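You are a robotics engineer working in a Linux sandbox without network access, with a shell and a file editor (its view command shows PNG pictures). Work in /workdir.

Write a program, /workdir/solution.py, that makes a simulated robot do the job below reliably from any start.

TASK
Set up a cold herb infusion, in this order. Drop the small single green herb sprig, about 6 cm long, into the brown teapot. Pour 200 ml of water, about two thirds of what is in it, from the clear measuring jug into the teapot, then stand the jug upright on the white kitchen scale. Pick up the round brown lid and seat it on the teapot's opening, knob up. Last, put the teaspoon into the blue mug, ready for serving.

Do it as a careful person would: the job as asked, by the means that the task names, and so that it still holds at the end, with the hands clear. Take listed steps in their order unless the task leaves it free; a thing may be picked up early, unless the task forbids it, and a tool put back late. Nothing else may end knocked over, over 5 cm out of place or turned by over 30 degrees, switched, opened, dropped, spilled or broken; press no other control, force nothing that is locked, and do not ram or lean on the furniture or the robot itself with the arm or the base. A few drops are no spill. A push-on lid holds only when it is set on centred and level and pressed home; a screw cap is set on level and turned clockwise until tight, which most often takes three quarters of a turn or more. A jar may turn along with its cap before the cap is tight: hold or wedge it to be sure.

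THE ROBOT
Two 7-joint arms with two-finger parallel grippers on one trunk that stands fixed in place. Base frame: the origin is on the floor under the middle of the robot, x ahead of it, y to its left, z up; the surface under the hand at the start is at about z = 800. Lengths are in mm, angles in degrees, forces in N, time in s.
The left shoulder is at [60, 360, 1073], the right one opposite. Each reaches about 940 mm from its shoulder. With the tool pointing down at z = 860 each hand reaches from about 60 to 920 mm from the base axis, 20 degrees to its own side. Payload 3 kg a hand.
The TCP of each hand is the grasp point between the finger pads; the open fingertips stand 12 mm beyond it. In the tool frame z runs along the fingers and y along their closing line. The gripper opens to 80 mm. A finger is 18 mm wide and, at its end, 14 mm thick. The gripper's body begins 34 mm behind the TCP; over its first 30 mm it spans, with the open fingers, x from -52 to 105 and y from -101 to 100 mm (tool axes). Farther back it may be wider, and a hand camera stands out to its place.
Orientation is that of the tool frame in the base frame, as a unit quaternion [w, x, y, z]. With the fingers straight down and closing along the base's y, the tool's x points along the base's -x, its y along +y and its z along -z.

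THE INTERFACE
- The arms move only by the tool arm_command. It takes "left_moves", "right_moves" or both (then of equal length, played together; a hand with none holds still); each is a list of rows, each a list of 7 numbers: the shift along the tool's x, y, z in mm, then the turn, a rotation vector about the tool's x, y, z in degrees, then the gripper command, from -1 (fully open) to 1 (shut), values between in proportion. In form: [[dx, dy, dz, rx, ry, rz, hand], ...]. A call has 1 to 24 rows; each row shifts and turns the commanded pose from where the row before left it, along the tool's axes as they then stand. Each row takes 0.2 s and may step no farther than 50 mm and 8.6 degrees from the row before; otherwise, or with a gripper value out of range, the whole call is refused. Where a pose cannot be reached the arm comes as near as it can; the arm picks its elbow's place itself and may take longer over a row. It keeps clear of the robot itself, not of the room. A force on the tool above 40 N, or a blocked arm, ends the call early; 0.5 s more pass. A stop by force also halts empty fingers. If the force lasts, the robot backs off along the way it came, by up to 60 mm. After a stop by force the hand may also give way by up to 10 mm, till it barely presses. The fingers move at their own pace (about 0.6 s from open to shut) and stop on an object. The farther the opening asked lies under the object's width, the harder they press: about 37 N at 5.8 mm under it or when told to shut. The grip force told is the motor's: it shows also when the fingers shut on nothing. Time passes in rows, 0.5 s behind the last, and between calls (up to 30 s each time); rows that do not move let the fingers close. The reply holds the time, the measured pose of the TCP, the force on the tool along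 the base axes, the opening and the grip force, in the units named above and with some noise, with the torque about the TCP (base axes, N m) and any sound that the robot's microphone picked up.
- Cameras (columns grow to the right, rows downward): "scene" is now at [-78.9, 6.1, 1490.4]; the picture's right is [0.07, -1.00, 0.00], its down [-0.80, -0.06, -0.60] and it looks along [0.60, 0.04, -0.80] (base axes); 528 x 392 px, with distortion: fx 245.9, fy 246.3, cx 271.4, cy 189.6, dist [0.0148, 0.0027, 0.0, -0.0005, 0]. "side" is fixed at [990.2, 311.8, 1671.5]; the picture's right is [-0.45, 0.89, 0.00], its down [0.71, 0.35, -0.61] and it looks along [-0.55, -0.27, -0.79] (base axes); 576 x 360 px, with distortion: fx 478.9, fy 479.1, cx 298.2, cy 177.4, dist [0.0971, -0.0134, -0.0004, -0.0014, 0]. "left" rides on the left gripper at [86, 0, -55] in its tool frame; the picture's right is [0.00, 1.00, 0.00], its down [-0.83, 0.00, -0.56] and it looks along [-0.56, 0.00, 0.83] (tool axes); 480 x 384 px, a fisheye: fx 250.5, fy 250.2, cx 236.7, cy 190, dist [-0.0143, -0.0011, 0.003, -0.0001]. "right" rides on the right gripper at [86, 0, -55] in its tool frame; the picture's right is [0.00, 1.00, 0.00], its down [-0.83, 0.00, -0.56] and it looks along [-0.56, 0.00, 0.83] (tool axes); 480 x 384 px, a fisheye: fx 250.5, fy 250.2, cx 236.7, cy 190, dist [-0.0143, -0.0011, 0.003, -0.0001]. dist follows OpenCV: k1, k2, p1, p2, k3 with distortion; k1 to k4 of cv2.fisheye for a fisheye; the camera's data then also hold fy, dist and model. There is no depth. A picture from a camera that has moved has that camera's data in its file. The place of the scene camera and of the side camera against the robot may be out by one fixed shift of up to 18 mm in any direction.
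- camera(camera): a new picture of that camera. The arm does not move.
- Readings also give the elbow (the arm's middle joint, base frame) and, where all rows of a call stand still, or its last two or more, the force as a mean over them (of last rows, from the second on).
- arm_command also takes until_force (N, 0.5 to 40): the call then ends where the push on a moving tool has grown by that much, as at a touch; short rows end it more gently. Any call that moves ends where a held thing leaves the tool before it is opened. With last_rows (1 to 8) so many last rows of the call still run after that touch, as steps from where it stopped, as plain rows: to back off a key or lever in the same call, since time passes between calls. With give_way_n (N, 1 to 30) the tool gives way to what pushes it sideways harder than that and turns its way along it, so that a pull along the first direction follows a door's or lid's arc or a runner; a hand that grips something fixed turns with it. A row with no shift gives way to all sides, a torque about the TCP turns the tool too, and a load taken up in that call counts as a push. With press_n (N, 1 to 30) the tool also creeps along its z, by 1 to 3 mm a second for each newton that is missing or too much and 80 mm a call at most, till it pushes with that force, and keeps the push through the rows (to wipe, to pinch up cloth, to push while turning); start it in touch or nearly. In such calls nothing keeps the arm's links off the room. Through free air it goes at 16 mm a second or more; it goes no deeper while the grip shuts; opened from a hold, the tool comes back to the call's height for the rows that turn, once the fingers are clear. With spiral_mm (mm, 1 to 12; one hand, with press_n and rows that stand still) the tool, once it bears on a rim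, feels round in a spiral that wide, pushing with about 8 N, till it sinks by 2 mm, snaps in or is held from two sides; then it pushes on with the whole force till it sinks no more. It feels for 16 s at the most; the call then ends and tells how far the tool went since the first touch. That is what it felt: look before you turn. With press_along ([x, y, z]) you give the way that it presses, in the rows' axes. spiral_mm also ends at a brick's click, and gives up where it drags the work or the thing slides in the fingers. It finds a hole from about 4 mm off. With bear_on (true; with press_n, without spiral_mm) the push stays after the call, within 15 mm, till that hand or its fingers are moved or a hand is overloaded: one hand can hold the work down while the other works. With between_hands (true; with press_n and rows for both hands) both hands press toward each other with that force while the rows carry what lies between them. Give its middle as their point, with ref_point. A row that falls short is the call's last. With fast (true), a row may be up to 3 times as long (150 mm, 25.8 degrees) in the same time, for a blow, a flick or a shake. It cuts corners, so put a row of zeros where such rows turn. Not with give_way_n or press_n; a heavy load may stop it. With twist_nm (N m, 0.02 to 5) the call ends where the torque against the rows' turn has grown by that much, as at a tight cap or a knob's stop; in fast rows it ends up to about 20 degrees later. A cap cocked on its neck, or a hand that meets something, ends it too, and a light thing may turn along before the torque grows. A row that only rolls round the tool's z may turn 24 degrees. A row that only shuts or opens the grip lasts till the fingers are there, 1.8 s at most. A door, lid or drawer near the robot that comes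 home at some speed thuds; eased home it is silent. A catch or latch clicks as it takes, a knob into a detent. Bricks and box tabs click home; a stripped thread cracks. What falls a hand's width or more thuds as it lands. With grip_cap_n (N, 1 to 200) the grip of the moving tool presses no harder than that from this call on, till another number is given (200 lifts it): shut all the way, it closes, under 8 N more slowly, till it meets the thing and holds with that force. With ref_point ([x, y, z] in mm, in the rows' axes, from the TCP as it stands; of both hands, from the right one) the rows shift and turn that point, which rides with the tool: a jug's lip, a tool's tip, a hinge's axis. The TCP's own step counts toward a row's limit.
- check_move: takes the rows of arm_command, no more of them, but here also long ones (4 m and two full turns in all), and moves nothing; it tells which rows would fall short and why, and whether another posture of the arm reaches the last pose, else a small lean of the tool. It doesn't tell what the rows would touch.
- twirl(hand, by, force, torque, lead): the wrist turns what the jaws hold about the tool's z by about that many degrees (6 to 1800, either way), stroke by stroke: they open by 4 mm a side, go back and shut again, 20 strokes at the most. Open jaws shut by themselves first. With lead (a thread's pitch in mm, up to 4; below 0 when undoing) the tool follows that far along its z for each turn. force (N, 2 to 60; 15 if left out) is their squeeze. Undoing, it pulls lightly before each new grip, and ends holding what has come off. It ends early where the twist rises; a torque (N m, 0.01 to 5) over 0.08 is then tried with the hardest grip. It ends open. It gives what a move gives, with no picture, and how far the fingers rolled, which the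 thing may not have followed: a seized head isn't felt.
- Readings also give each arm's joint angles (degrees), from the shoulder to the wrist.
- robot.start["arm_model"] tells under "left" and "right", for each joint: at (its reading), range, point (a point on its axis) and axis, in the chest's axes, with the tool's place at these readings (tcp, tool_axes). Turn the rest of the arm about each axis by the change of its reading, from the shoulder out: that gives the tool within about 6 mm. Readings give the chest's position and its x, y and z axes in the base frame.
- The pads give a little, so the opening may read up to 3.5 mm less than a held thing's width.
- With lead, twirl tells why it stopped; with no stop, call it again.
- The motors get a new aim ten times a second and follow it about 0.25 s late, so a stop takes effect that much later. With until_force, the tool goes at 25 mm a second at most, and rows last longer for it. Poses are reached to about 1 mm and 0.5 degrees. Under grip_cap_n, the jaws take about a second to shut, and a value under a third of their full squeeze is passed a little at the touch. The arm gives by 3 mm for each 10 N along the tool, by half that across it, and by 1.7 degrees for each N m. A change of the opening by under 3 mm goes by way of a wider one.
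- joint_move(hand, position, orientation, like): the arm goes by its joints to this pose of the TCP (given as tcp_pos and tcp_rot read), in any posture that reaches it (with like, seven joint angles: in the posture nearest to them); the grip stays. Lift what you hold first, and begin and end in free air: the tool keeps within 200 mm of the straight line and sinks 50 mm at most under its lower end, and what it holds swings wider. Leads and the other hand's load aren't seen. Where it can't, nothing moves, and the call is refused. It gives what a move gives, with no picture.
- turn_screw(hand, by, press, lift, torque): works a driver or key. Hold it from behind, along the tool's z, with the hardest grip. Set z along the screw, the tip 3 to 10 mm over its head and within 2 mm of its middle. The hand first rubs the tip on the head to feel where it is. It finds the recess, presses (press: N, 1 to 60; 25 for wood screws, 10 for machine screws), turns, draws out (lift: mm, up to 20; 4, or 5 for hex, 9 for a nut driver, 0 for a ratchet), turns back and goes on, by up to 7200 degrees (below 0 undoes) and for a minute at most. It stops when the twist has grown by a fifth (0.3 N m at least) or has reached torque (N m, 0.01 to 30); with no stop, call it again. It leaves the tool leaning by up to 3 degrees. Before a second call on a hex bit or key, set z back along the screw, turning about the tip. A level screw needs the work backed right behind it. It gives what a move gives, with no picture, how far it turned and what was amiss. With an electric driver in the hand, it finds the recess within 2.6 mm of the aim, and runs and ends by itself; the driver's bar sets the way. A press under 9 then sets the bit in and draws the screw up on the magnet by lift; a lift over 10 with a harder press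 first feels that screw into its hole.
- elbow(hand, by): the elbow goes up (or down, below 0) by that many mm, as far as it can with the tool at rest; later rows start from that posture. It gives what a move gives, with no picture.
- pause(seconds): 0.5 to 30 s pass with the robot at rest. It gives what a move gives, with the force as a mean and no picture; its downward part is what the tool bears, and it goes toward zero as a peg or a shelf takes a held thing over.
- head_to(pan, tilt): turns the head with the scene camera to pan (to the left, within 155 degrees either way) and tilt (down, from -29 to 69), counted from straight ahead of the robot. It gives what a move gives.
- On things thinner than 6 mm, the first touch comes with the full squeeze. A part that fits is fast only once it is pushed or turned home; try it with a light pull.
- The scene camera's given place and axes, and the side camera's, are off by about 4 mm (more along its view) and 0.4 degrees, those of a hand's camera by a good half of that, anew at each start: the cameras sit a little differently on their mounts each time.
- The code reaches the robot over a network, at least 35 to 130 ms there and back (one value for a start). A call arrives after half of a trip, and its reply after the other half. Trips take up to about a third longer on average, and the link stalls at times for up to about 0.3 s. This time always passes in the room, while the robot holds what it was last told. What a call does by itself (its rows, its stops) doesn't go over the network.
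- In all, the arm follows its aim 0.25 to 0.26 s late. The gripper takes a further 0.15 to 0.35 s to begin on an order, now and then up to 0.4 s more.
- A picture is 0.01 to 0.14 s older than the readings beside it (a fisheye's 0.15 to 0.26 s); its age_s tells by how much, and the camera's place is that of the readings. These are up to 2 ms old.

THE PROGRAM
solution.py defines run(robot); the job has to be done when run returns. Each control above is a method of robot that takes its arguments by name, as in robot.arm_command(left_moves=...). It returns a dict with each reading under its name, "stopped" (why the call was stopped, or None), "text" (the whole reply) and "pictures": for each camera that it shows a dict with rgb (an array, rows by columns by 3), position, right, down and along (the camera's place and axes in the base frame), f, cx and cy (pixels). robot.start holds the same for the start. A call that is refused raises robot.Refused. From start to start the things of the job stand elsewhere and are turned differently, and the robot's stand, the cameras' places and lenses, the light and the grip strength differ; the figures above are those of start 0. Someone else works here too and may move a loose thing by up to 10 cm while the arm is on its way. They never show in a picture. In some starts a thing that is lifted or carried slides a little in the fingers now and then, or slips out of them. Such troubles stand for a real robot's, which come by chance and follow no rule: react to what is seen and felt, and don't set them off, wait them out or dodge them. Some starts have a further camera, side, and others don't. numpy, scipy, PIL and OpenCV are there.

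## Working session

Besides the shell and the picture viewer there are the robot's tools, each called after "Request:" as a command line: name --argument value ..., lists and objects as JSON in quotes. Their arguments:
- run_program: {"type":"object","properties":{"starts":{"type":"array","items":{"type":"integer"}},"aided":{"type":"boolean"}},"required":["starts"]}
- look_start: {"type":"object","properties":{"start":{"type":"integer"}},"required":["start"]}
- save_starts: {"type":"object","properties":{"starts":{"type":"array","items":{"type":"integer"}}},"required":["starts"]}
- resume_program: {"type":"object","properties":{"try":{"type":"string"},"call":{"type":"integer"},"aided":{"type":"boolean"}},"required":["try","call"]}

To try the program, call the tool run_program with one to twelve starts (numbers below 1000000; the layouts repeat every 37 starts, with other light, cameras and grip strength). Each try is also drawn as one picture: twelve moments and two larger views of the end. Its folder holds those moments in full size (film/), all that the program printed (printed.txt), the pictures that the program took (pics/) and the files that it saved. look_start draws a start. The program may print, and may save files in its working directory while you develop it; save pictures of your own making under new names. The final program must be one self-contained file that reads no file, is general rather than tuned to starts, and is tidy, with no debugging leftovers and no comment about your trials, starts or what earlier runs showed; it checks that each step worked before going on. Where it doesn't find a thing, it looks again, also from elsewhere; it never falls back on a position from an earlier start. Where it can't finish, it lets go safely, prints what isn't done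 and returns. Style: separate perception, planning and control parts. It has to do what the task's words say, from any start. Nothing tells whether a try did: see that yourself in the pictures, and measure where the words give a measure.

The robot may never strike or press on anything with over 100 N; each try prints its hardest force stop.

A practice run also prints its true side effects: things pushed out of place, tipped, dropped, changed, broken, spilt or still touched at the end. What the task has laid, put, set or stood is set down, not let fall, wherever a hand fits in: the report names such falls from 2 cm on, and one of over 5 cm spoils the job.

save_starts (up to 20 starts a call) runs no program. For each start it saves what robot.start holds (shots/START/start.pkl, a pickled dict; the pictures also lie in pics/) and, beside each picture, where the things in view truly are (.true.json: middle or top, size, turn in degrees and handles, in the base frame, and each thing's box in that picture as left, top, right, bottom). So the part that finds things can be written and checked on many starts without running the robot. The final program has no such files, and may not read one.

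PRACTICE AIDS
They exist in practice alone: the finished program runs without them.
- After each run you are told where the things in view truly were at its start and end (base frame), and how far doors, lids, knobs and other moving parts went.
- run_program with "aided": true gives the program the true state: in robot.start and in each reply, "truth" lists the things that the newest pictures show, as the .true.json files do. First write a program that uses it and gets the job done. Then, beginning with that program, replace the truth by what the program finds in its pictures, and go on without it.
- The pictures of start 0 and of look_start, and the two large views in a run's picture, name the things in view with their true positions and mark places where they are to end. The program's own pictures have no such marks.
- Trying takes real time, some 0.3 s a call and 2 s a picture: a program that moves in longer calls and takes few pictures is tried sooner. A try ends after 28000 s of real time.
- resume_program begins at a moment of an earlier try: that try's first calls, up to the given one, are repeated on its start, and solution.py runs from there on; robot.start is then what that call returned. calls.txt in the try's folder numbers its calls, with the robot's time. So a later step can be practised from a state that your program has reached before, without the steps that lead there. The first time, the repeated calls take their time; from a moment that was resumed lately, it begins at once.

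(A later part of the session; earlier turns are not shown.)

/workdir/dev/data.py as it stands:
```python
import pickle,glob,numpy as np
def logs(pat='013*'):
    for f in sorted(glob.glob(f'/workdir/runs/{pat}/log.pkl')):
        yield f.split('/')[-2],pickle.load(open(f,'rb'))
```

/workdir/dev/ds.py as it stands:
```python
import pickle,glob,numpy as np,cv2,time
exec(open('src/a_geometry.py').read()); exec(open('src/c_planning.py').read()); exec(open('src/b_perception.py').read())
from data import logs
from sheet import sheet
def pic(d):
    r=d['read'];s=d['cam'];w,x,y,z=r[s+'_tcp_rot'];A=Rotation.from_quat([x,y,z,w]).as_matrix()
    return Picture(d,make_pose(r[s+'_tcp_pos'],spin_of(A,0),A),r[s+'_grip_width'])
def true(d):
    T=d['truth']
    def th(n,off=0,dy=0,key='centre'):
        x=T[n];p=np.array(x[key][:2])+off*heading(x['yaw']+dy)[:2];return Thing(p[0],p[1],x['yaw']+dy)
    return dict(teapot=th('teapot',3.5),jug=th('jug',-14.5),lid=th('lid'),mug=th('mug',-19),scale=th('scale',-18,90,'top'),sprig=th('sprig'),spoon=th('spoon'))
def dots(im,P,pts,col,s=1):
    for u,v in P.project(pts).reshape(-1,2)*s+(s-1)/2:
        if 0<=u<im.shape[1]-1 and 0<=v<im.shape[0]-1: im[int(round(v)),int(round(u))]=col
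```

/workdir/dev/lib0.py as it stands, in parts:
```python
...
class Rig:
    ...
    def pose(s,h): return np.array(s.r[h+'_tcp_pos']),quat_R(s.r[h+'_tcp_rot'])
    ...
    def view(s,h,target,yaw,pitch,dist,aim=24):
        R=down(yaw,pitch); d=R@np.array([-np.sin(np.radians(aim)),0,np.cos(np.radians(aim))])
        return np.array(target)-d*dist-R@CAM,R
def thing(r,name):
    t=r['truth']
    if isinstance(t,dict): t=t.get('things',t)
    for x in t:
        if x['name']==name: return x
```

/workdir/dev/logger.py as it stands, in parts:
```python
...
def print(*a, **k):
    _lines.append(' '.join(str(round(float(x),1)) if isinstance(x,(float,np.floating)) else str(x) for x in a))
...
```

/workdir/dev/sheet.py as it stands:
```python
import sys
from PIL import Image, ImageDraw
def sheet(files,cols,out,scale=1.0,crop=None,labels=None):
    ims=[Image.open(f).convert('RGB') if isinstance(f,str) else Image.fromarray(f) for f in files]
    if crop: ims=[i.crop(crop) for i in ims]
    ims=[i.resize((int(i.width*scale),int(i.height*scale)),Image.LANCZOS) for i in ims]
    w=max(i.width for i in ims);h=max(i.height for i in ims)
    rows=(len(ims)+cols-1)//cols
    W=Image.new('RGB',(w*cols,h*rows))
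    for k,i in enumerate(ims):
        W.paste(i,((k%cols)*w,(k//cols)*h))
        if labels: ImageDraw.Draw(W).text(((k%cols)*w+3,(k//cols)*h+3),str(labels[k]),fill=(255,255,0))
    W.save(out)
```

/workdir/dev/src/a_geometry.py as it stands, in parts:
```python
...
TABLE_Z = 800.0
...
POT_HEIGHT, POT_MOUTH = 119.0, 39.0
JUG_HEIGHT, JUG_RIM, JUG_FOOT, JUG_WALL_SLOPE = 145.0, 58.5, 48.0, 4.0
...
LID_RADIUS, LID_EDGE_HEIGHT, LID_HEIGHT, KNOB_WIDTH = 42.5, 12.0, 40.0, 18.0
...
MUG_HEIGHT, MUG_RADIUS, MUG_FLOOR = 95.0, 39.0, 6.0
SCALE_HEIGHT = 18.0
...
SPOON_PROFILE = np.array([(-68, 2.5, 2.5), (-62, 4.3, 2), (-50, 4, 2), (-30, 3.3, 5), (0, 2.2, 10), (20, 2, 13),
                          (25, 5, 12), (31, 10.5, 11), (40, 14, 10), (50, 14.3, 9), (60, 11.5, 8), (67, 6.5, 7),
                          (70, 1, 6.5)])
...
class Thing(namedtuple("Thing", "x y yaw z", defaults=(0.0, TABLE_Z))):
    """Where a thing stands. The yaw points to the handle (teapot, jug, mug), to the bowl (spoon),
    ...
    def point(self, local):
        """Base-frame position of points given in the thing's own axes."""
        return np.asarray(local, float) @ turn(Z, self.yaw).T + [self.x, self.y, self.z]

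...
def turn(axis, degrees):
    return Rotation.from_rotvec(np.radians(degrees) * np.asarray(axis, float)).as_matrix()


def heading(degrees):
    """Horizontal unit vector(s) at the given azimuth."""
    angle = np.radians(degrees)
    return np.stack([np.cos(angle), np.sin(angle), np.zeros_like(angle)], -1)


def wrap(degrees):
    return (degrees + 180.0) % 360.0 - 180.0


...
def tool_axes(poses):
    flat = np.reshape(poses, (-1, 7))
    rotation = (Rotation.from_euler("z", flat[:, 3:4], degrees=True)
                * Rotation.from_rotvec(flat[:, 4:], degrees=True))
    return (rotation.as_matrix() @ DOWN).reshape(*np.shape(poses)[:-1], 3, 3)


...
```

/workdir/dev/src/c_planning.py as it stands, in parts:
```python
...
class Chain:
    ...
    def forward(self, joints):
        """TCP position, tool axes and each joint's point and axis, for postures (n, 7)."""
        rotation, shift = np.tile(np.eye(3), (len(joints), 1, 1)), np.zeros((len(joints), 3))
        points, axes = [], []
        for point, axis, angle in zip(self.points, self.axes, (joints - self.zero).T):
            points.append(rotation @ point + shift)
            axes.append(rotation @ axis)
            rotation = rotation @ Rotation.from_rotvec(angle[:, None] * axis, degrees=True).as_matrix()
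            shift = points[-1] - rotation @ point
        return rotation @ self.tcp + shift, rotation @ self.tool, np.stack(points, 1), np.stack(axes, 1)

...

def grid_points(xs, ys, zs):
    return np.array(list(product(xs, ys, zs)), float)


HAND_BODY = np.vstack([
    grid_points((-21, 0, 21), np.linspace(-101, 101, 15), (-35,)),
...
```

View /workdir/dev/v.png

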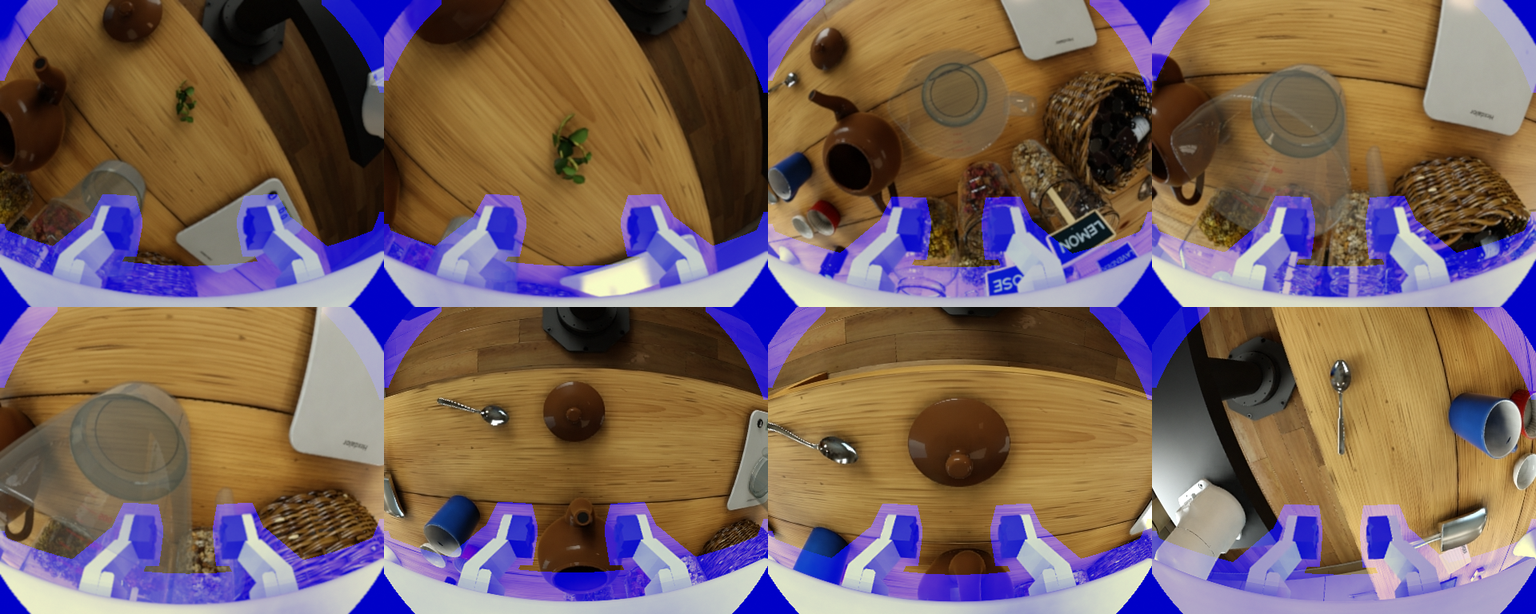

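```bash
cd /workdir/dev; cat > src/b_perception.py <<'E'
# ======================================================================================
# Perception
# ======================================================================================

WORK_AREA = (290.0, 800.0, -560.0, 560.0)       # x and y range in which things are looked for
FINGER_PARTS = [((0, 12), (14, 12), (17, -8), (0, -8)), ((6, -6), (17, -4), (31, -24), (31, -38), (12, -38))]


def ramp(values, none, full):
    return np.clip((values - none) / (full - none), 0, 1)


# How much a pixel looks like each material, from its brightness and its red and blue against green,
# all as logarithms and counted from those of the table's wood.
MATERIALS = {
    "dark": lambda light, red, blue: ramp(light, -0.15, -0.9) * ramp(blue, 0.9, 0.6),
    "glaze": lambda light, red, blue: ramp(red, 0.04, 0.26) * ramp(light, -0.1, -0.5) * ramp(light, -2.5, -1.3),
    "hollow": lambda light, red, blue: np.maximum(ramp(light, -1.1, -2.4), ramp(red, 0.15, -0.2) * ramp(light, -0.1, -0.5)),
    "glass": lambda light, red, blue: ramp(blue - red, -0.1, 0.7) * 2.5,
    "water": lambda light, red, blue: ramp(blue - red, 0.1, 0.35) * ramp(blue - red, 0.8, 0.6) * ramp(light, -0.7, -0.4),
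    "pale": lambda light, red, blue: ramp(blue - red, 0.1, 0.65),
    "blue": lambda light, red, blue: ramp(blue - red, 0.9, 1.35),
    "white": lambda light, red, blue: ramp(blue - red, 0.25, 0.7) * ramp(light, -0.2, 0.3),
    "green": lambda light, red, blue: ramp(red, -0.08, -0.25) * ramp(blue, 0.3, 0.05),
}


class Picture:
    """A hand camera's picture. Counting its colours from the wood's takes out the light and the camera's
    colour cast. What the hand hides is NaN."""

    def __init__(self, data, pose, opening):
        self.data, self.pose, self.opening = data, pose, opening
        self.position = np.float32(data["position"])
        self.axes = np.float32([data["right"], data["down"], data["along"]])
        logs = np.log(cv2.GaussianBlur(np.float32(data["rgb"]), (0, 0), 0.6) + 6)
        colours = np.dstack([logs.mean(2), logs[..., 0] - logs[..., 1], logs[..., 2] - logs[..., 1]])
        colours[self.hidden()] = np.nan
        self.colours = np.moveaxis(colours - self.wood_colour(colours), 2, 0)
        self.shades = {}

    def project(self, points):
        seen = (np.asarray(points, np.float32) - self.position) @ self.axes.T
        off_axis = np.hypot(seen[..., 0], seen[..., 1]) + 1e-6
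        angle = np.arctan2(off_axis, seen[..., 2])
        bent = angle * np.polyval(np.float32([*self.data["dist"][::-1], 1]), np.minimum(angle, 1.3) ** 2)
        focal, centre = [self.data["f"], self.data["fy"]], [self.data["cx"], self.data["cy"]]
        return seen[..., :2] * (bent / off_axis)[..., None] * np.float32(focal) + np.float32(centre)

    def sample(self, image, points):
        """The image's values where the points (n, m, 3) appear."""
        return cv2.remap(image, self.project(points), None, cv2.INTER_LINEAR, borderValue=(np.nan,) * 3)

    def shade(self, material, blur=0.0):
        if (material, blur) not in self.shades:
            image = np.float32(MATERIALS[material](*self.colours))
            if blur:
                seen = np.isfinite(image)
                weight = cv2.GaussianBlur(np.float32(seen), (0, 0), blur)
                image = cv2.GaussianBlur(np.nan_to_num(image), (0, 0), blur) / np.where(seen, weight, np.nan)
            self.shades[material, blur] = image
        return self.shades[material, blur]

    def from_tool(self, points):
        return self.pose[:3] + np.asarray(points, float) @ tool_axes(self.pose).T

    def hidden(self):
        rows, columns = np.indices(self.data["rgb"].shape[:2])
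        mask = np.uint8(np.hypot(columns - self.data["cx"], rows - self.data["cy"]) > 260)
        edge = self.project(self.from_tool(grid_points((23,), np.linspace(-130, 130, 27), (-34,))))
        mask[rows > np.interp(columns, *edge.T)] = 1
        for side, part in product((-1, 1), FINGER_PARTS):
            corners = [(x, side * (self.opening / 2 + y), z) for x in (-10, 10) for y, z in part]
            cv2.fillConvexPoly(mask, cv2.convexHull(np.int32(self.project(self.from_tool(corners)))), 1)
        return cv2.dilate(mask, np.ones((11, 11), np.uint8)) > 0

    def wood_colour(self, colours):
        seen = self.sample(colours, area_grid(WORK_AREA, 8, TABLE_Z)).reshape(-1, 3)
        seen = seen[(seen[:, 1] > 0.1) & (seen[:, 1] < 0.55) & (seen[:, 2] < -0.3)]
        if len(seen) < 20:
            return np.full(3, np.nan, np.float32)
        return np.median(seen[seen[:, 0] >= np.percentile(seen[:, 0], 25)], axis=0)


def area_grid(area, step, z):
    """Points (x, y, 3) that cover an area at the height z."""
    x, y = np.meshgrid(np.arange(*area[:2], step), np.arange(*area[2:], step), indexing="ij")
    return np.dstack([x, y, np.full_like(x, z)])


def area_around(thing, reach):
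    return thing.x - reach, thing.x + reach, thing.y - reach, thing.y + reach


def top_view(pictures, material, points):
    """The material's shade at the points, as a mean over the pictures that see them, else 0."""
    views = np.array([picture.sample(picture.shade(material), points) for picture in pictures])
    return np.nansum(views, 0) / np.maximum(np.isfinite(views).sum(0), 1)


# ---- Outlines ------------------------------------------------------------------------
# A piece of outline is a row of points with tangents and radii, in the thing's own axes. The edge is seen
# at that radius from each point, square to the tangent and to the line of sight, with the material inside.

Outline = namedtuple("Outline", "material points tangents radii")


def curve(material, points):
    """An edge that runs anticlockwise round the material, seen from above."""
    points = np.array(points, float)
    return Outline(material, (points[1:] + points[:-1]) / 2, np.diff(points, axis=0), np.zeros(len(points) - 1))


def ring(material, radius, height, count=36):
    angles = np.linspace(0, 360, count + 1)
    return curve(material, np.reshape(radius, (-1, 1)) / np.cos(np.pi / count) * heading(angles) + height * Z)


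def tube(material, stations, count):
    """Both sides of a bent rod through the stations (x, z, radius)."""
    x, z, radii = (np.interp(np.linspace(0, len(stations) - 1, count), np.arange(len(stations)), column)
                   for column in np.transpose(stations))
    points = np.column_stack([x, 0 * x, z])
    tangents = np.gradient(points, axis=0)
    return Outline(material, np.vstack([points, points]), np.vstack([tangents, -tangents]), np.r_[radii, radii])


def ball(material, height, radius, count=36):
    tangents = heading(np.arange(count) * 360 / count)
    return Outline(material, np.tile(height * Z, (count, 1)), tangents, np.full(count, radius))


def plate(material, along, across, height, count):
    """The straight parts of the sides of a level rectangle, given by its ranges."""
    corners = [(along[i], across[j], height) for i, j in ((0, 0), (1, 0), (1, 1), (0, 1), (0, 0))]
    sides = [curve(material, np.linspace(a, b, count + 3)[1:-1]) for a, b in zip(corners, corners[1:])]
    return Outline(material, *(np.concatenate([side[k] for side in sides]) for k in (1, 2, 3)))


def inverse(outline):
    return outline._replace(tangents=-outline.tangents)


JUG_RIM_RADII = np.interp(np.abs(np.linspace(-180, 180, 49)), (0, 145, 165, 180), (58.5, 58.5, 64, 72))[np.r_[24:48, 0:25]]
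SPOON_STATIONS = SPOON_PROFILE[1:-1, [0, 2, 1]]

# seed: the material, height and radius of a blob by which the thing shows, and the blob's place along it.
Model = namedtuple("Model", "seed outlines least_fit")
MODELS = {
    "teapot": Model(("dark", 70, 62, 0), [
        ring("hollow", POT_MOUTH, POT_HEIGHT, 48), ball("dark", 58, 69),
        tube("dark", [(-82, 55, 15), (-97, 80, 11), (-108, 103, 9), (-120, 114, 7)], 10),
        tube("dark", [(78, 94, 7), (100, 95, 7), (115, 75, 7)], 8)], 0.2),
    "scale": Model(("white", SCALE_HEIGHT, 90, 0), [
        plate("white", (-110, 110), (-85, 85), 15, 14), inverse(plate("white", (-96, -72), (-30, 30), SCALE_HEIGHT, 3))], 0.2),
    "jug": Model(("water", 30, 48, 0), [
        ring("glass", JUG_RIM_RADII, JUG_HEIGHT, 48), ring("glass", 50.5, 43),
        tube("glass", [(0, 55, 52), (0, 135, 58)], 5), tube("glass", [(66, 135, 11), (92, 133, 11)], 8),
        tube("glass", [(95, 125, 10), (95, 45, 10)], 5)], 0.2),
    "mug": Model(("pale", 70, 38, 0), [
        ring("pale", MUG_RADIUS, MUG_HEIGHT), inverse(ring("blue", 37, MUG_HEIGHT, 24)),
        tube("blue", [(0, 12, 38), (0, 80, 39)], 6),
        tube("blue", [(46, 80, 6), (64, 78, 6), (73, 55, 6), (62, 28, 6)], 10)], 0.2),
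    "lid": Model(("glaze", 15, 40, 0), [ring("dark", LID_RADIUS, LID_EDGE_HEIGHT, 24), ring("glaze", LID_RADIUS, LID_EDGE_HEIGHT, 24)], 0.2),
    "spoon": Model(("pale", 8, 14, 46), [
        tube("pale", SPOON_STATIONS[:5], 18), tube("pale", SPOON_STATIONS[6:], 8), curve("pale", [(69, -5, 6), (70, 0, 6), (69, 5, 6)]),
        curve("pale", [(-68, 2, 2), (-69, 0, 2), (-68, -2, 2)])], 0.2),
}


def outline_fit(outlines, pictures, places, axes, blur):
    """For each placing (n, 3), (n, 3, 3): the mean step in shade across the outlines where they are in
    view, and how many times over they are in view."""
    total, count = np.zeros(len(places)), np.zeros(len(places))
    places, axes = np.float32(places), np.float32(axes).swapaxes(1, 2)
    for material, points, tangents, radii in outlines:
        centres, tangents = np.float32(points) @ axes + places[:, None], np.float32(tangents) @ axes
        for picture in pictures:
            sight = centres - picture.position
            distance = np.linalg.norm(sight, axis=-1, keepdims=True)
            outward = np.cross(sight, tangents)
            outward /= np.linalg.norm(outward, axis=-1, keepdims=True) + 1e-6
            edge = np.float32(radii)[:, None] / np.sqrt(np.maximum(1 - (np.float32(radii)[:, None] / distance) ** 2, 0.3))
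            gap = (1 + blur) * distance / picture.data["f"]
            inside = np.where(edge > 0, np.maximum(edge - gap, 0), -gap)
            shade = picture.shade(material, blur)
            step = picture.sample(shade, centres + inside * outward) - picture.sample(shade, centres + (edge + gap) * outward)
            total += np.nansum(np.clip(step, -0.3, 1), axis=1)
            count += np.isfinite(step).sum(axis=1)
    size = sum(len(outline.radii) for outline in outlines)
    return total / np.maximum(count, 0.6 * size), count / size


def climb(score, start, steps, rounds):
    """Pattern search for the best of score(candidates), with steps that halve when nothing is gained."""
    best, steps = np.array(start, float), np.array(steps, float)
    pattern = np.array(list(product(*[(0, -1, 1) if step else (0,) for step in steps])))
    for _ in range(rounds):
        scores = score(best + pattern * steps)
        winner = int(np.argmax(scores))
        best = best + pattern[winner] * steps
        if winner == 0:
            steps /= 2
    return best, scores[winner]


def standing(model, pictures, z, blur):
    """Score of candidates (x, y, yaw) for a thing that stands at the height z."""
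    def score(candidates):
        places = np.column_stack([candidates[:, :2], np.full(len(candidates), z)])
        axes = Rotation.from_euler("z", candidates[:, 2:], degrees=True).as_matrix()
        return outline_fit(model.outlines, pictures, places, axes, blur)[0]
    return score


def blobs(pictures, material, height, radius, area, count):
    """Middles of the most disc-like patches of the material, with their contrast to the surroundings."""
    step = max(2.0, radius / 8)
    margin = 1.6 * radius * np.array([-1, 1, -1, 1])
    points = area_grid(area + margin, step, TABLE_Z + height)
    reach = np.hypot(*np.mgrid[-13:14, -13:14]) * step / radius
    disc, around = reach < 1, (reach > 1.15) & (reach < 1.6)
    contrast = cv2.filter2D(np.float32(top_view(pictures, material, points)), -1, disc / disc.sum() - around / around.sum())
    x, y = points[..., 0], points[..., 1]
    peaks = ((contrast == ndimage.maximum_filter(contrast, 9)) & (contrast > 0.04)
             & (x > area[0]) & (x < area[1]) & (y > area[2]) & (y < area[3]))
    order = np.argsort(-contrast[peaks])[:count]
    return points[peaks][order, :2], contrast[peaks][order]


def locate(name, pictures, area, near=None):
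    """The best match of a thing's model in the area, and how well it fits."""
    model = MODELS[name]
    material, height, radius, along = model.seed
    z = near.z if near else TABLE_Z
    yaws = np.arange(0, 360, 10.0) if name != "lid" else np.zeros(1)
    turning = 4.0 if name != "lid" else 0.0
    starts = [near[:3]] if near else []
    for blob in blobs(pictures, material, z - TABLE_Z + height, radius, area, 5)[0]:
        middles = blob + radius / 6 * grid_points((-1, 0, 1), (-1, 0, 1), (0,))[:, None, :2] - along * heading(yaws)[:, :2]
        candidates = np.column_stack([middles.reshape(-1, 2), np.tile(yaws, len(middles))])
        starts.append(candidates[np.argmax(standing(model, pictures, z, 2.5)(candidates))])
    if not starts:
        return None, 0.0
    rough = max((climb(standing(model, pictures, z, 2.0), start, (3, 3, turning), 7) for start in starts), key=lambda found: found[1])
    best, fit = climb(standing(model, pictures, z, 1.0), rough[0], (1, 1, turning / 3), 10)
    return Thing(*best, z), fit
E
python3 - <<'E'
import re
s=open('/workdir/dev/src/c_planning.py').read()
g='''def grid_points(xs, ys, zs):
    return np.array(list(product(xs, ys, zs)), float)


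'''
s=s.replace(g,''); open('/workdir/dev/src/c_planning.py','w').write(s)
a=open('/workdir/dev/src/a_geometry.py').read()
a=a.replace('def wrap(degrees):',g+'def wrap(degrees):'); open('/workdir/dev/src/a_geometry.py','w').write(a)
E
cat >> ds.py <<'E'
def draw(im,P,outlines,place,axes,col,s=1):
    for m,pts,tan,rad in outlines:
        c=pts@axes.T+place; t=tan@axes.T; sight=c-P.position; D=np.linalg.norm(sight,axis=1,keepdims=True)
        o=np.cross(sight,t); o/=np.linalg.norm(o,axis=1,keepdims=True)
        e=rad[:,None]/np.sqrt(np.maximum(1-(rad[:,None]/D)**2,.3))
        for u,v in P.project(c+e*o)*s+(s-1)/2:
            if 0<=u<im.shape[1] and 0<=v<im.shape[0]: cv2.circle(im,(int(round(u)),int(round(v))),1 if s>1 else 0,col,-1)
def crop(P,name,things,half=110,size=330):
    t=things[0]; u,v=P.project(t.point((0,0,{'teapot':80,'jug':90,'mug':60}.get(name,10))))
    s=3; im=cv2.resize(np.uint8(np.clip(P.data['rgb']*(150/np.median(P.data['rgb'][...,0][50:250]))**.7,0,255)),None,fx=s,fy=s,interpolation=cv2.INTER_CUBIC)
    for t,c in zip(things,[(0,255,255),(255,0,255)]):
        if t is not None and name in MODELS: draw(im,P,MODELS[name].outlines,t.point((0,0,0)),turn(Z,t.yaw),c,s)
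    im=cv2.getRectSubPix(im,(2*half*s,2*half*s),(float(u*s),float(v*s)))
    return cv2.resize(im,(size,size),interpolation=cv2.INTER_AREA)
E
cat > f3.py <<'E'
exec(open('ds.py').read())
import sys,collections
E=collections.defaultdict(list)
for run,L in logs('01[34]*'):
    Ps=[pic(d) for d in L[:4]]; T=true(L[3]); out=[]
    for n in MODELS:
        t0=time.time(); th,fit=locate(n,Ps,WORK_AREA)
        e=[th.x-T[n].x,th.y-T[n].y,wrap(th.yaw-T[n].yaw)*(n!='lid'),fit,time.time()-t0]; E[n].append(e)
        out.append('%s %.0f,%.0f,%.0f f%.2f'%(n,*e[:4]))
    print(run[9:],' | '.join(out))
for n,e in E.items(): print(n,np.median(e,0).round(2),np.std(e,0).round(2))
E
python3 f3.py
```

```text
2 teapot -3,-2,-0 f0.40 | scale -0,-2,-0 f0.78 | jug 0,-1,-0 f0.52 | mug -3,-1,-0 f0.44 | lid 1,-0,0 f0.43 | spoon -96,3,-174 f0.33
3 teapot -4,-3,-0 f0.47 | scale -4,-4,0 f0.69 | jug -4,-4,-0 f0.43 | mug 224,-137,-153 f0.14 | lid -1,-4,0 f0.58 | spoon -1,-2,1 f0.51
4 teapot -2,-3,-1 f0.47 | scale -3,-3,0 f0.72 | jug -1,-4,1 f0.51 | mug 2,1,-1 f0.32 | lid 2,-0,-0 f0.53 | spoon -0,0,1 f0.44
5 teapot -1,-0,-0 f0.49 | scale -0,-0,0 f0.76 | jug -0,-0,0 f0.45 | mug -1,-2,1 f0.29 | lid -0,0,-0 f0.66 | spoon -2,1,0 f0.42
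6 teapot -1,-5,-0 f0.45 | scale -1,-4,0 f0.74 | jug -1,-4,0 f0.46 | mug 2,-4,-0 f0.31 | lid 4,-5,-0 f0.42 | spoon 1,-4,0 f0.53
7 teapot -5,-0,-0 f0.50 | scale -3,-1,-0 f0.75 | jug -3,0,0 f0.48 | mug -3,-0,1 f0.32 | lid -2,1,0 f0.57 | spoon 50,651,-6 f0.29
11 teapot -4,3,0 f0.40 | scale -0,-2,-0 f0.79 | jug -0,0,-0 f0.50 | mug 3,0,-1 f0.37 | lid 9,-2,-0 f0.36 | spoon 1,-1,2 f0.49
12 teapot 0,1,179 f0.33 | scale -1,-2,-0 f0.69 | jug -2,-1,0 f0.42 | mug 0,-3,0 f0.28 | lid 1,1,0 f0.54 | spoon -1,0,1 f0.38
24 teapot -3,-1,0 f0.42 | scale 0,-5,-0 f0.74 | jug -0,-4,1 f0.51 | mug -1,-2,-0 f0.34 | lid 1,-1,-0 f0.54 | spoon -1,-2,0 f0.57
28 teapot -2,-3,-2 f0.46 | scale -1,-4,-0 f0.80 | jug -1,-1,-1 f0.52 | mug 1,1,0 f0.29 | lid 2,-0,-0 f0.56 | spoon 3,2,0 f0.40
29 teapot -2,2,0 f0.41 | scale 2,-4,-0 f0.61 | jug 2,-1,1 f0.48 | mug -1,0,-1 f0.28 | lid 4,1,0 f0.43 | spoon -1,1,0 f0.58
36 teapot -0,2,0 f0.42 | scale 3,-1,-0 f0.79 | jug 2,-0,0 f0.50 | mug 2,2,-0 f0.30 | lid 5,2,0 f0.44 | spoon 2,1,1 f0.50
54 teapot -4,-2,-0 f0.44 | scale -2,-4,-0 f0.81 | jug -2,-1,-1 f0.53 | mug -2,-2,-0 f0.37 | lid 0,-2,0 f0.48 | spoon 48,647,-6 f0.32
9 teapot -2,-1,-2 f0.48 | scale -3,-2,0 f0.71 | jug -1,-3,-1 f0.39 | mug -1,3,1 f0.33 | lid 3,3,-0 f0.56 | spoon -1,1,0 f0.60
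teapot [-2.28 -1.3  -0.29  0.45  0.88] [1.37e+00 2.19e+00 4.63e+01 4.00e-02 1.10e-01]
scale [-1.02 -2.75 -0.12  0.75  0.39] [1.89 1.45 0.18 0.05 0.08]
jug [-0.7  -1.45  0.25  0.49  0.93] [1.59 1.59 0.71 0.04 0.08]
mug [-0.35 -0.77 -0.38  0.31  0.8 ] [57.6  35.15 39.27  0.06  0.09]
lid [ 1.5  -0.08  0.    0.53  0.28] [2.66 2.09 0.   0.08 0.04]
spoon [-0.46  0.69  0.29  0.46  0.6 ] [3.1690e+01 2.2708e+02 4.4820e+01 1.0000e-01 7.0000e-02]
```

```bash
cd /workdir/dev; cat > f4.py <<'E'
exec(open('ds.py').read())
ims=[]
for run,L in logs('014_start[51][42]'):
    T=true(L[1]); ims.append(crop(pic(L[1]),'teapot',[T['teapot']],90,400)); ims.append(crop(pic(L[2]),'mug',[T['mug']],55,400))
    for tag,n,h,k in (('look:teapot','teapot',150,0),('look:teapot','teapot',130,-1),('look:jug','jug',90,0)):
        d=[d for d in L if d['tags'][1]==tag][k]; ims.append(crop(pic(d),n,[true(d)[n]],h,400))
sheet(ims,5,'v.png')
E
python3 f4.py
```

```text
(no output)
```

View /workdir/dev/v.png

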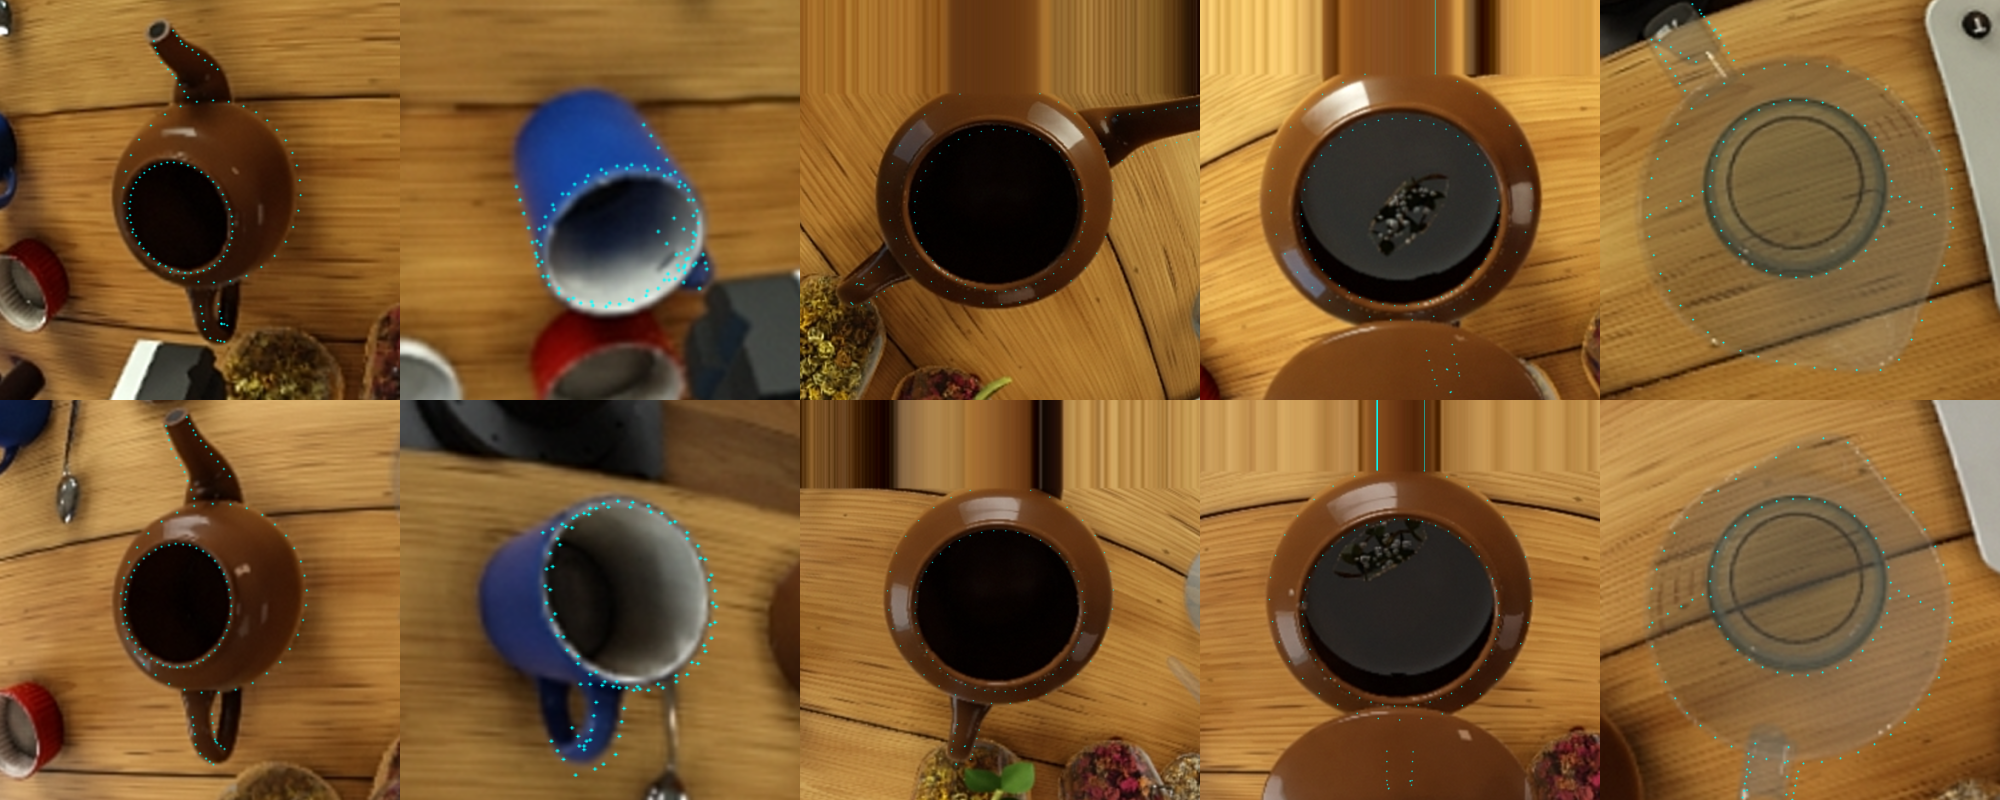

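```bash
cd /workdir/dev; cat > f5.py <<'E'
exec(open('ds.py').read())
import sys
# mean normal offset of each outline point, after refitting the pose per picture
name=sys.argv[1]; M=MODELS[name]; offs=np.arange(-7,7.1,0.5)
acc=[np.zeros((len(o.radii),len(offs))) for o in M.outlines]; cnt=[np.zeros(len(o.radii)) for o in M.outlines]
for run,L in logs('01[34]*'):
    for k,d in enumerate(L):
        if not(k<4 or d['tags'][1]=='look:'+name): continue
        T=true(d)[name]; P=pic(d)
        if np.hypot(*(T.point((0,0,0))-P.position)[:2])>300 or P.position[2]<(1080 if name=='jug' else 0) or P.opening<10 and name!='mug': continue
        b,f=climb(standing(M,[P],800,1.5),T[:3],(1,1,0),6); T=Thing(*b); A=turn(Z,T.yaw)
        for j,(m,pts,tan,rad) in enumerate(M.outlines):
            c=T.point(pts); s=c-P.position; D=np.linalg.norm(s,axis=1,keepdims=True); o=np.cross(s,tan@A.T); o/=np.linalg.norm(o,axis=1,keepdims=True)
            e=rad[:,None]/np.sqrt(np.maximum(1-(rad[:,None]/D)**2,.3)); g=1.5*D/250
            sh=P.shade(m,0.7); q=lambda x:P.sample(sh,c[:,None]+x[...,None]*o[:,None])
            st=q(e+offs-g)-q(e+offs+g); ok=np.isfinite(st).all(1); acc[j][ok]+=st[ok]; cnt[j]+=ok
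for o,a,c in zip(M.outlines,acc,cnt):
    a=a/np.maximum(c,1)[:,None]; k=1 if len(c)<=24 else 2 if len(c)<40 else 3
    print(o.material,len(c),'mean',offs[a.mean(0).argmax()],a.mean(0).max().round(2),'|',' '.join('%g'%x for x in offs[a.argmax(1)][::k]),'|',' '.join('%d'%(x*10) for x in a.max(1)[::k]))
E
for n in teapot jug mug lid spoon scale; do echo $n; python3 f5.py $n; done
```

```text
teapot
hollow 48 mean -1.0 0.61 | -1 -1.5 -1.5 -1.5 -1.5 -1 -1 -1.5 -1.5 -1.5 -1.5 -1.5 -1 -1 -1 -1 | 6 6 6 6 6 6 6 6 5 5 5 6 5 5 5 6
dark 36 mean 5.0 0.18 | 4.5 1 4.5 5 0.5 -0.5 5 6 5.5 5 1 0 -2 7 7 -0.5 0 3 | 2 1 2 2 0 0 2 3 3 3 3 3 3 0 0 1 2 2
dark 20 mean 0.5 0.52 | 4 2.5 0 -0.5 -0.5 0 -0.5 0.5 1 1.5 3 2 0.5 -0.5 -0.5 -0.5 -0.5 0 0.5 0 | 5 6 4 5 6 6 6 7 7 4 4 5 5 5 6 7 6 7 6 4
dark 16 mean 1.0 0.15 | -1 -2 -2.5 0 0.5 2 2 1.5 2.5 0.5 1.5 0 0.5 1.5 2 1.5 | 2 2 1 1 2 1 1 1 2 1 1 1 1 1 1 1
jug
glass 48 mean 1.0 0.4 | 2 1 1 1 1 1 1.5 0.5 0.5 0 1 1 1 1 1 1 | 2 3 3 3 4 4 4 4 4 4 4 4 3 3 3 4
glass 36 mean 1.0 0.73 | 1 1 1 0.5 1 0.5 0.5 1 1 0.5 0.5 0.5 0.5 0.5 0.5 0.5 1 1 | 7 7 7 6 6 7 6 7 7 6 7 8 7 7 7 7 7 7
glass 10 mean 2.0 0.27 | -3 -7 2 7 2.5 -3.5 -7 3.5 7 2.5 | 7 5 2 2 2 5 4 2 2 4
glass 16 mean -0.5 0.61 | -1 -1 -1 -1 -0.5 -0.5 -0.5 -1.5 -0.5 -0.5 -0.5 -0.5 -0.5 -0.5 -1 -2 | 5 6 6 7 7 7 5 3 5 5 5 6 6 6 7 5
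glass 10 mean 0.5 0.38 | 1 1 0.5 0.5 0.5 -0.5 1 1 1 1 | 3 4 4 4 3 2 4 4 3 3
mug
pale 36 mean 1.5 0.46 | 3.5 2 2 2 1.5 1 1.5 1 0.5 0.5 0.5 0.5 1 1.5 2 2.5 3 2.5 | 1 4 5 5 4 4 5 5 6 5 5 5 5 5 4 5 4 3
blue 24 mean -0.5 0.15 | -2 -2.5 -2.5 0 -1 -1 -1 -1 0 0 0 1 0.5 1 1 1 0.5 0.5 0.5 0 -0.5 -1 -1 -1.5 | 4 2 1 1 1 1 1 1 1 1 1 0 1 1 1 1 1 1 1 1 1 1 2 3
blue 12 mean -0.5 0.12 | 0 -1 0.5 2.5 3 7 -2.5 -1 0 -1 1 7 | 2 2 1 1 0 0 2 2 1 0 0 0
blue 20 mean -1.0 0.47 | 0.5 0 -0.5 -2 -1.5 -1.5 -2.5 -2 -2 -2 0.5 -0.5 -0.5 -1.5 -1 -1 -1.5 -1.5 -1.5 -1.5 | 4 6 6 4 5 5 2 4 5 5 4 6 5 4 4 4 2 3 5 5
lid
dark 24 mean 0.0 0.47 | 0 0 0 0.5 0.5 0 0.5 0 0.5 0.5 0 0.5 0.5 0.5 0 0.5 0.5 0.5 0 0 0 0 0 0 | 4 4 4 4 5 4 4 3 3 4 4 3 3 4 4 5 5 5 5 6 5 4 3 4
glaze 24 mean 0.0 0.52 | 0 0 0 0 0 0 0 0 0 0 0 0 0 0 0 0 0 0 0 0 0 0 0 -0.5 | 5 5 5 5 5 4 4 4 4 4 4 4 4 4 5 5 5 6 6 6 5 5 4 4
spoon
pale 36 mean 0.5 0.56 | 0 0.5 0.5 0.5 0.5 0.5 0.5 0 0 0 0.5 0.5 0.5 0.5 0.5 0.5 0 0 | 5 5 5 5 5 5 5 5 5 5 5 5 5 6 6 6 5 5
pale 16 mean -0.5 0.45 | -1 -0.5 -1 -0.5 -1 -1 0 0 -1 -0.5 -1 -0.5 -0.5 -1 0 -0.5 | 4 4 4 4 4 5 4 4 4 4 4 4 4 4 4 4
pale 2 mean 0.0 0.57 | 0 0 | 5 5
pale 2 mean 0.0 0.44 | 0.5 0 | 4 4
scale
white 56 mean 0.0 0.84 | 0 0.5 0.5 0.5 0.5 0 0 0 0 -0.5 0 0.5 0.5 0.5 -1 0 0 0 0.5 | 8 8 8 8 8 8 8 8 8 8 8 8 8 8 7 8 8 8 8
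white 12 mean 2.5 0.24 | 2 2 2 6.5 3 3 0 0 0.5 4 0 0.5 | 1 1 1 5 1 7 1 1 1 5 1 5
```

```bash
cd /workdir/dev; cat > f6.py <<'E'
exec(open('ds.py').read())
V=[]
for run,L in logs('01[34]*'):
    for k,d in enumerate(L):
        if not(k<4 or d['tags'][1]=='look:teapot' and d['read'][d['cam']+'_grip_width']>10): continue
        T=true(d)['teapot']; P=pic(d)
        if np.hypot(*(T.point((0,0,0))-P.position)[:2])>300: continue
        M=MODELS['teapot']._replace(outlines=[ring('hollow',38,119,48)])
        b,f=climb(standing(M,[P],800,1.5),T[:3],(1,1,0),6); V.append((P,Thing(*b),k<4))
def fit(o,far=None): return np.mean([outline_fit([o],[P],T.point((0,0,0))[None],turn(Z,T.yaw)[None],1.5)[0][0] for P,T,f in V if far is None or f==far])
for m in('glaze','dark'):
  for h in (55,62,68,74): print(m,h,[(r,round(fit(ball(m,h,r),True),2),round(fit(ball(m,h,r),False),2)) for r in (64,66,68,70,72)])
for m in('glaze','dark'):
  f=lambda p:-fit(tube(m,[(80,p[0],p[5]),(100,p[1],p[5]),(p[2],p[3],p[5]),(p[4],55,p[5]),(85,p[6],p[5])],12))
  r=optimize.minimize(f,[95,92,114,75,108,7,35],method='Powell',options=dict(xtol=.3,ftol=.01,maxfev=250)); print(m,r.x.round(),r.fun)
  print(fit(tube(m,[(-82, 55, 18), (-97, 80, 11), (-108, 103, 8.5), (-120, 114, 7.5)], 10)))
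E
python3 f6.py | sed 's/np.float64//g'
```

```text
glaze 55 [(64, (0.08), (-0.01)), (66, (0.16), (0.08)), (68, (0.22), (0.14)), (70, (0.25), (0.19)), (72, (0.27), (0.24))]
glaze 62 [(64, (0.13), (0.05)), (66, (0.25), (0.14)), (68, (0.33), (0.24)), (70, (0.36), (0.31)), (72, (0.33), (0.24))]
glaze 68 [(64, (0.22), (0.11)), (66, (0.35), (0.27)), (68, (0.41), (0.36)), (70, (0.37), (0.21)), (72, (0.28), (0.04))]
glaze 74 [(64, (0.32), (0.3)), (66, (0.38), (0.4)), (68, (0.36), (0.17)), (70, (0.28), (0.02)), (72, (0.19), (-0.0))]
dark 55 [(64, (0.15), (0.01)), (66, (0.19), (0.06)), (68, (0.21), (0.12)), (70, (0.22), (0.17)), (72, (0.25), (0.23))]
dark 62 [(64, (0.19), (0.05)), (66, (0.25), (0.12)), (68, (0.29), (0.21)), (70, (0.31), (0.3)), (72, (0.29), (0.26))]
dark 68 [(64, (0.24), (0.1)), (66, (0.32), (0.24)), (68, (0.36), (0.35)), (70, (0.33), (0.23)), (72, (0.25), (0.06))]
dark 74 [(64, (0.3), (0.27)), (66, (0.35), (0.38)), (68, (0.33), (0.19)), (70, (0.25), (0.03)), (72, (0.16), (0.0))]
glaze [100.  98. 113.  81. 124.   6.  21.] -0.2057380565028224
0.43197860600692894
dark [100.  98. 113.  67. 109.   8.  38.] -0.2272597768210939
0.4811563286043349
```

```bash
cd /workdir/dev; cat > f7.py <<'E'
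exec(open('ds.py').read())
ims=[];lab=[];rows=[[],[],[],[]]
for run,L in logs('01[34]*'):
    a=[d for d in L if d['tags'][1]=='look:teapot' and d['tags'][4]=='drop_sprig'][-1]; b=[d for d in L if d['tags'][1]=='drop_sprig'][-1]
    for k,d in enumerate((a,b)):
        P=pic(d); T=true(d)['teapot']; G=area_grid(area_around(T,50),0.75,810)
        im=P.sample(np.float32(d['rgb']),G); rows[k].append(np.uint8(np.clip(np.nan_to_num(im)*8,0,255)))
        s=P.sample(cv2.GaussianBlur(np.float32(d['rgb']),(0,0),2),G); q=np.log((s[...,1]+2)/(s[...,0]+2))-np.log(1/1.35)
        rows[2+k].append(np.uint8(np.clip(128+200*np.nan_to_num(q),0,255)))
sheet(sum(rows,[]),14,'v.png')
E
python3 f7.py
```

```text
(no output)
```

View /workdir/dev/v.png

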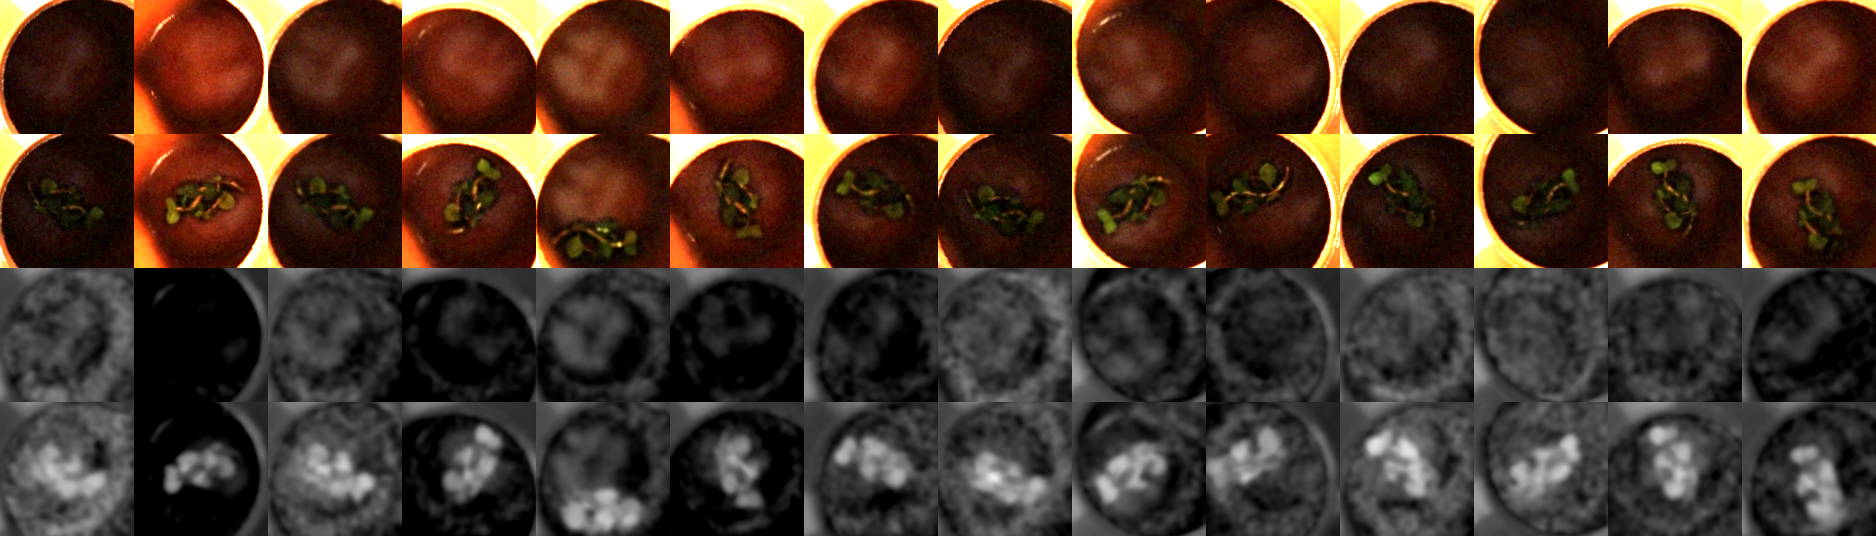

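```bash
cd /workdir/dev; cat > slip.py <<'E'
import pickle,glob,sys,numpy as np
from scipy.spatial.transform import Rotation as R
for f in sorted(glob.glob('/workdir/runs/%s/trace.pkl'%sys.argv[1])):
    T=pickle.load(open(f,'rb')); out=[]
    for side in('left','right'):
        held=None
        for n,m,c,r,t in T:
            w=r[side+'_grip_width']; q=r[side+'_tcp_rot']; A=R.from_quat(q[1:]+q[:1]).as_matrix(); p=np.array(r[side+'_tcp_pos'])
            rel=lambda k:A.T@(np.array(t[k]['centre'])-p)
            if held is None:
                if r[side+'_grip_force']>10 and w>1:
                    c=[k for k in t if k in('sprig','jug','lid','spoon')]
                    if not c: continue
                    k=min(c,key=lambda k:np.linalg.norm(rel(k))); held=[k,rel(k),w,n]; out.append('\n   %s%d w%.1f F%.0f'%(k,n,w,r[side+'_grip_force']))
            elif r[side+'_grip_force']<1: held=None
            elif held[0] in t:
                d=rel(held[0])-held[1]
                if np.linalg.norm(d)>(4 if held[0]!='jug' else 5) or abs(w-held[2])>0.45:
                    out.append('[%d d=%s w%.1f]'%(n,np.round(d).astype(int).tolist(),w)); held[1]=rel(held[0]); held[2]=w
    print(f.split('/')[-2],''.join(l for l in ' '.join(out).split('\n') if '[' in l)[:420])
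E
python3 slip.py '01[34]*'
```

```text
013_start2 
013_start3    sprig21 w26.4 F35 [22 d=[0, 0, 0] w26.9]    spoon130 w7.3 F34 [131 d=[-24, -1, 30] w7.2]
013_start4    jug53 w4.1 F36 [55 d=[-1, 0, 0] w3.4] [67 d=[0, -1, 0] w2.8] 
013_start5    spoon217 w26.5 F26 [218 d=[-2, -11, 81] w0.0] [219 d=[0, -1, 213] w0.0] [220 d=[-245, 290, 10] w0.0] [228 d=[133, -229, 38] w0.0] [230 d=[-132, 228, -37] w0.0]
013_start6    jug53 w4.3 F30 [60 d=[1, 1, 2] w2.9]    spoon215 w7.8 F31 [216 d=[-16, 0, 19] w7.8]
013_start7    spoon218 w7.8 F39 [219 d=[-46, 0, 51] w0.0] [220 d=[-116, 0, 193] w0.0] [221 d=[-1, 237, 55] w0.0]
014_start11    jug53 w3.9 F33 [67 d=[0, -1, 1] w2.7] 
014_start12    jug53 w3.7 F29 [57 d=[0, 0, 2] w3.0] 
014_start24    spoon147 w4.9 F34 [153 d=[-1, 2, -2] w2.1]    spoon176 w6.8 F34 [182 d=[-6, -1, 8] w6.8]    spoon195 w6.0 F34 [203 d=[2, -2, -8] w1.5]    spoon227 w4.8 F34 [233 d=[3, 0, -5] w4.8]    spoon260 w27.3 F34 [267 d=[4, 0, -6] w26.7] 
014_start28 
014_start29    jug70 w3.9 F23 [72 d=[-1, 0, 28] w2.8] [83 d=[0, 5, 2] w3.9] [84 d=[-1, -4, -2] w2.7]    sprig38 w27.5 F23 [39 d=[-1, 0, 0] w26.7] 
014_start36    sprig21 w26.7 F41 [22 d=[9, -11, 188] w0.0] [23 d=[0, 0, 78] w0.0] [24 d=[-7, 691, 99] w0.0] [32 d=[136, -229, 34] w0.0] [34 d=[-136, 233, -34] w0.0] 
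014_start54    spoon132 w4.8 F25 [138 d=[2, -1, -5] w1.9] [150 d=[-1, 0, 2] w1.3]    spoon188 w6.0 F26 [196 d=[0, -2, -15] w2.4]    spoon248 w5.6 F25 [249 d=[9, 0, 85] w0.0] [250 d=[1, 0, 210] w0.0] [251 d=[-112, 90, 39] w0.0]
014_start9    spoon152 w4.3 F31 [158 d=[-1, 1, -3] w1.7]    spoon181 w5.6 F31 [187 d=[3, -3, 9] w1.7] 
```

```bash
cd /workdir/dev; cat > f8.py <<'E'
exec(open('ds.py').read())
rows=[[],[],[]]
for run,L in logs('01[34]*'):
    S=[d for d in L if d['tags'][1]=='serve_spoon']
    if len(S)<2 or abs(S[-1]['truth']['spoon']['centre'][2]-866)>8: continue
    a=[d for d in L if d['tags'][1]=='seat_lid'][-1]
    for k,(d,n,h) in enumerate(((S[-1],'mug',95),(S[-2],'mug',95),(a,'teapot',119))):
        P=pic(d); T=true(d)[n]; G=area_grid(area_around(T,65),0.65,800+h)
        im=P.sample(np.float32(d['rgb']),G); rows[k].append(np.uint8(np.clip(np.nan_to_num(im)*1.3,0,255)))
    t=S[-1]['truth']['spoon']; m=true(S[-1])['mug']; print(run[9:],np.round(np.array(t['centre'])-m.point((0,0,0))),t['yaw'],t['tilt'],end='; ')
sheet(sum([r[:9] for r in rows],[]),9,'v.png')
E
python3 f8.py
```

```text
3 [ 6. 12. 66.] -118.0 59; 6 [  6. -12.  66.] 120.0 60; 11 [-6.  8. 65.] -58.0 58; 24 [-12.  -1.  66.] 0.0 59; 29 [-8. -8. 66.] 44.0 59; 36 [-1. 13. 67.] -90.0 60; 
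```

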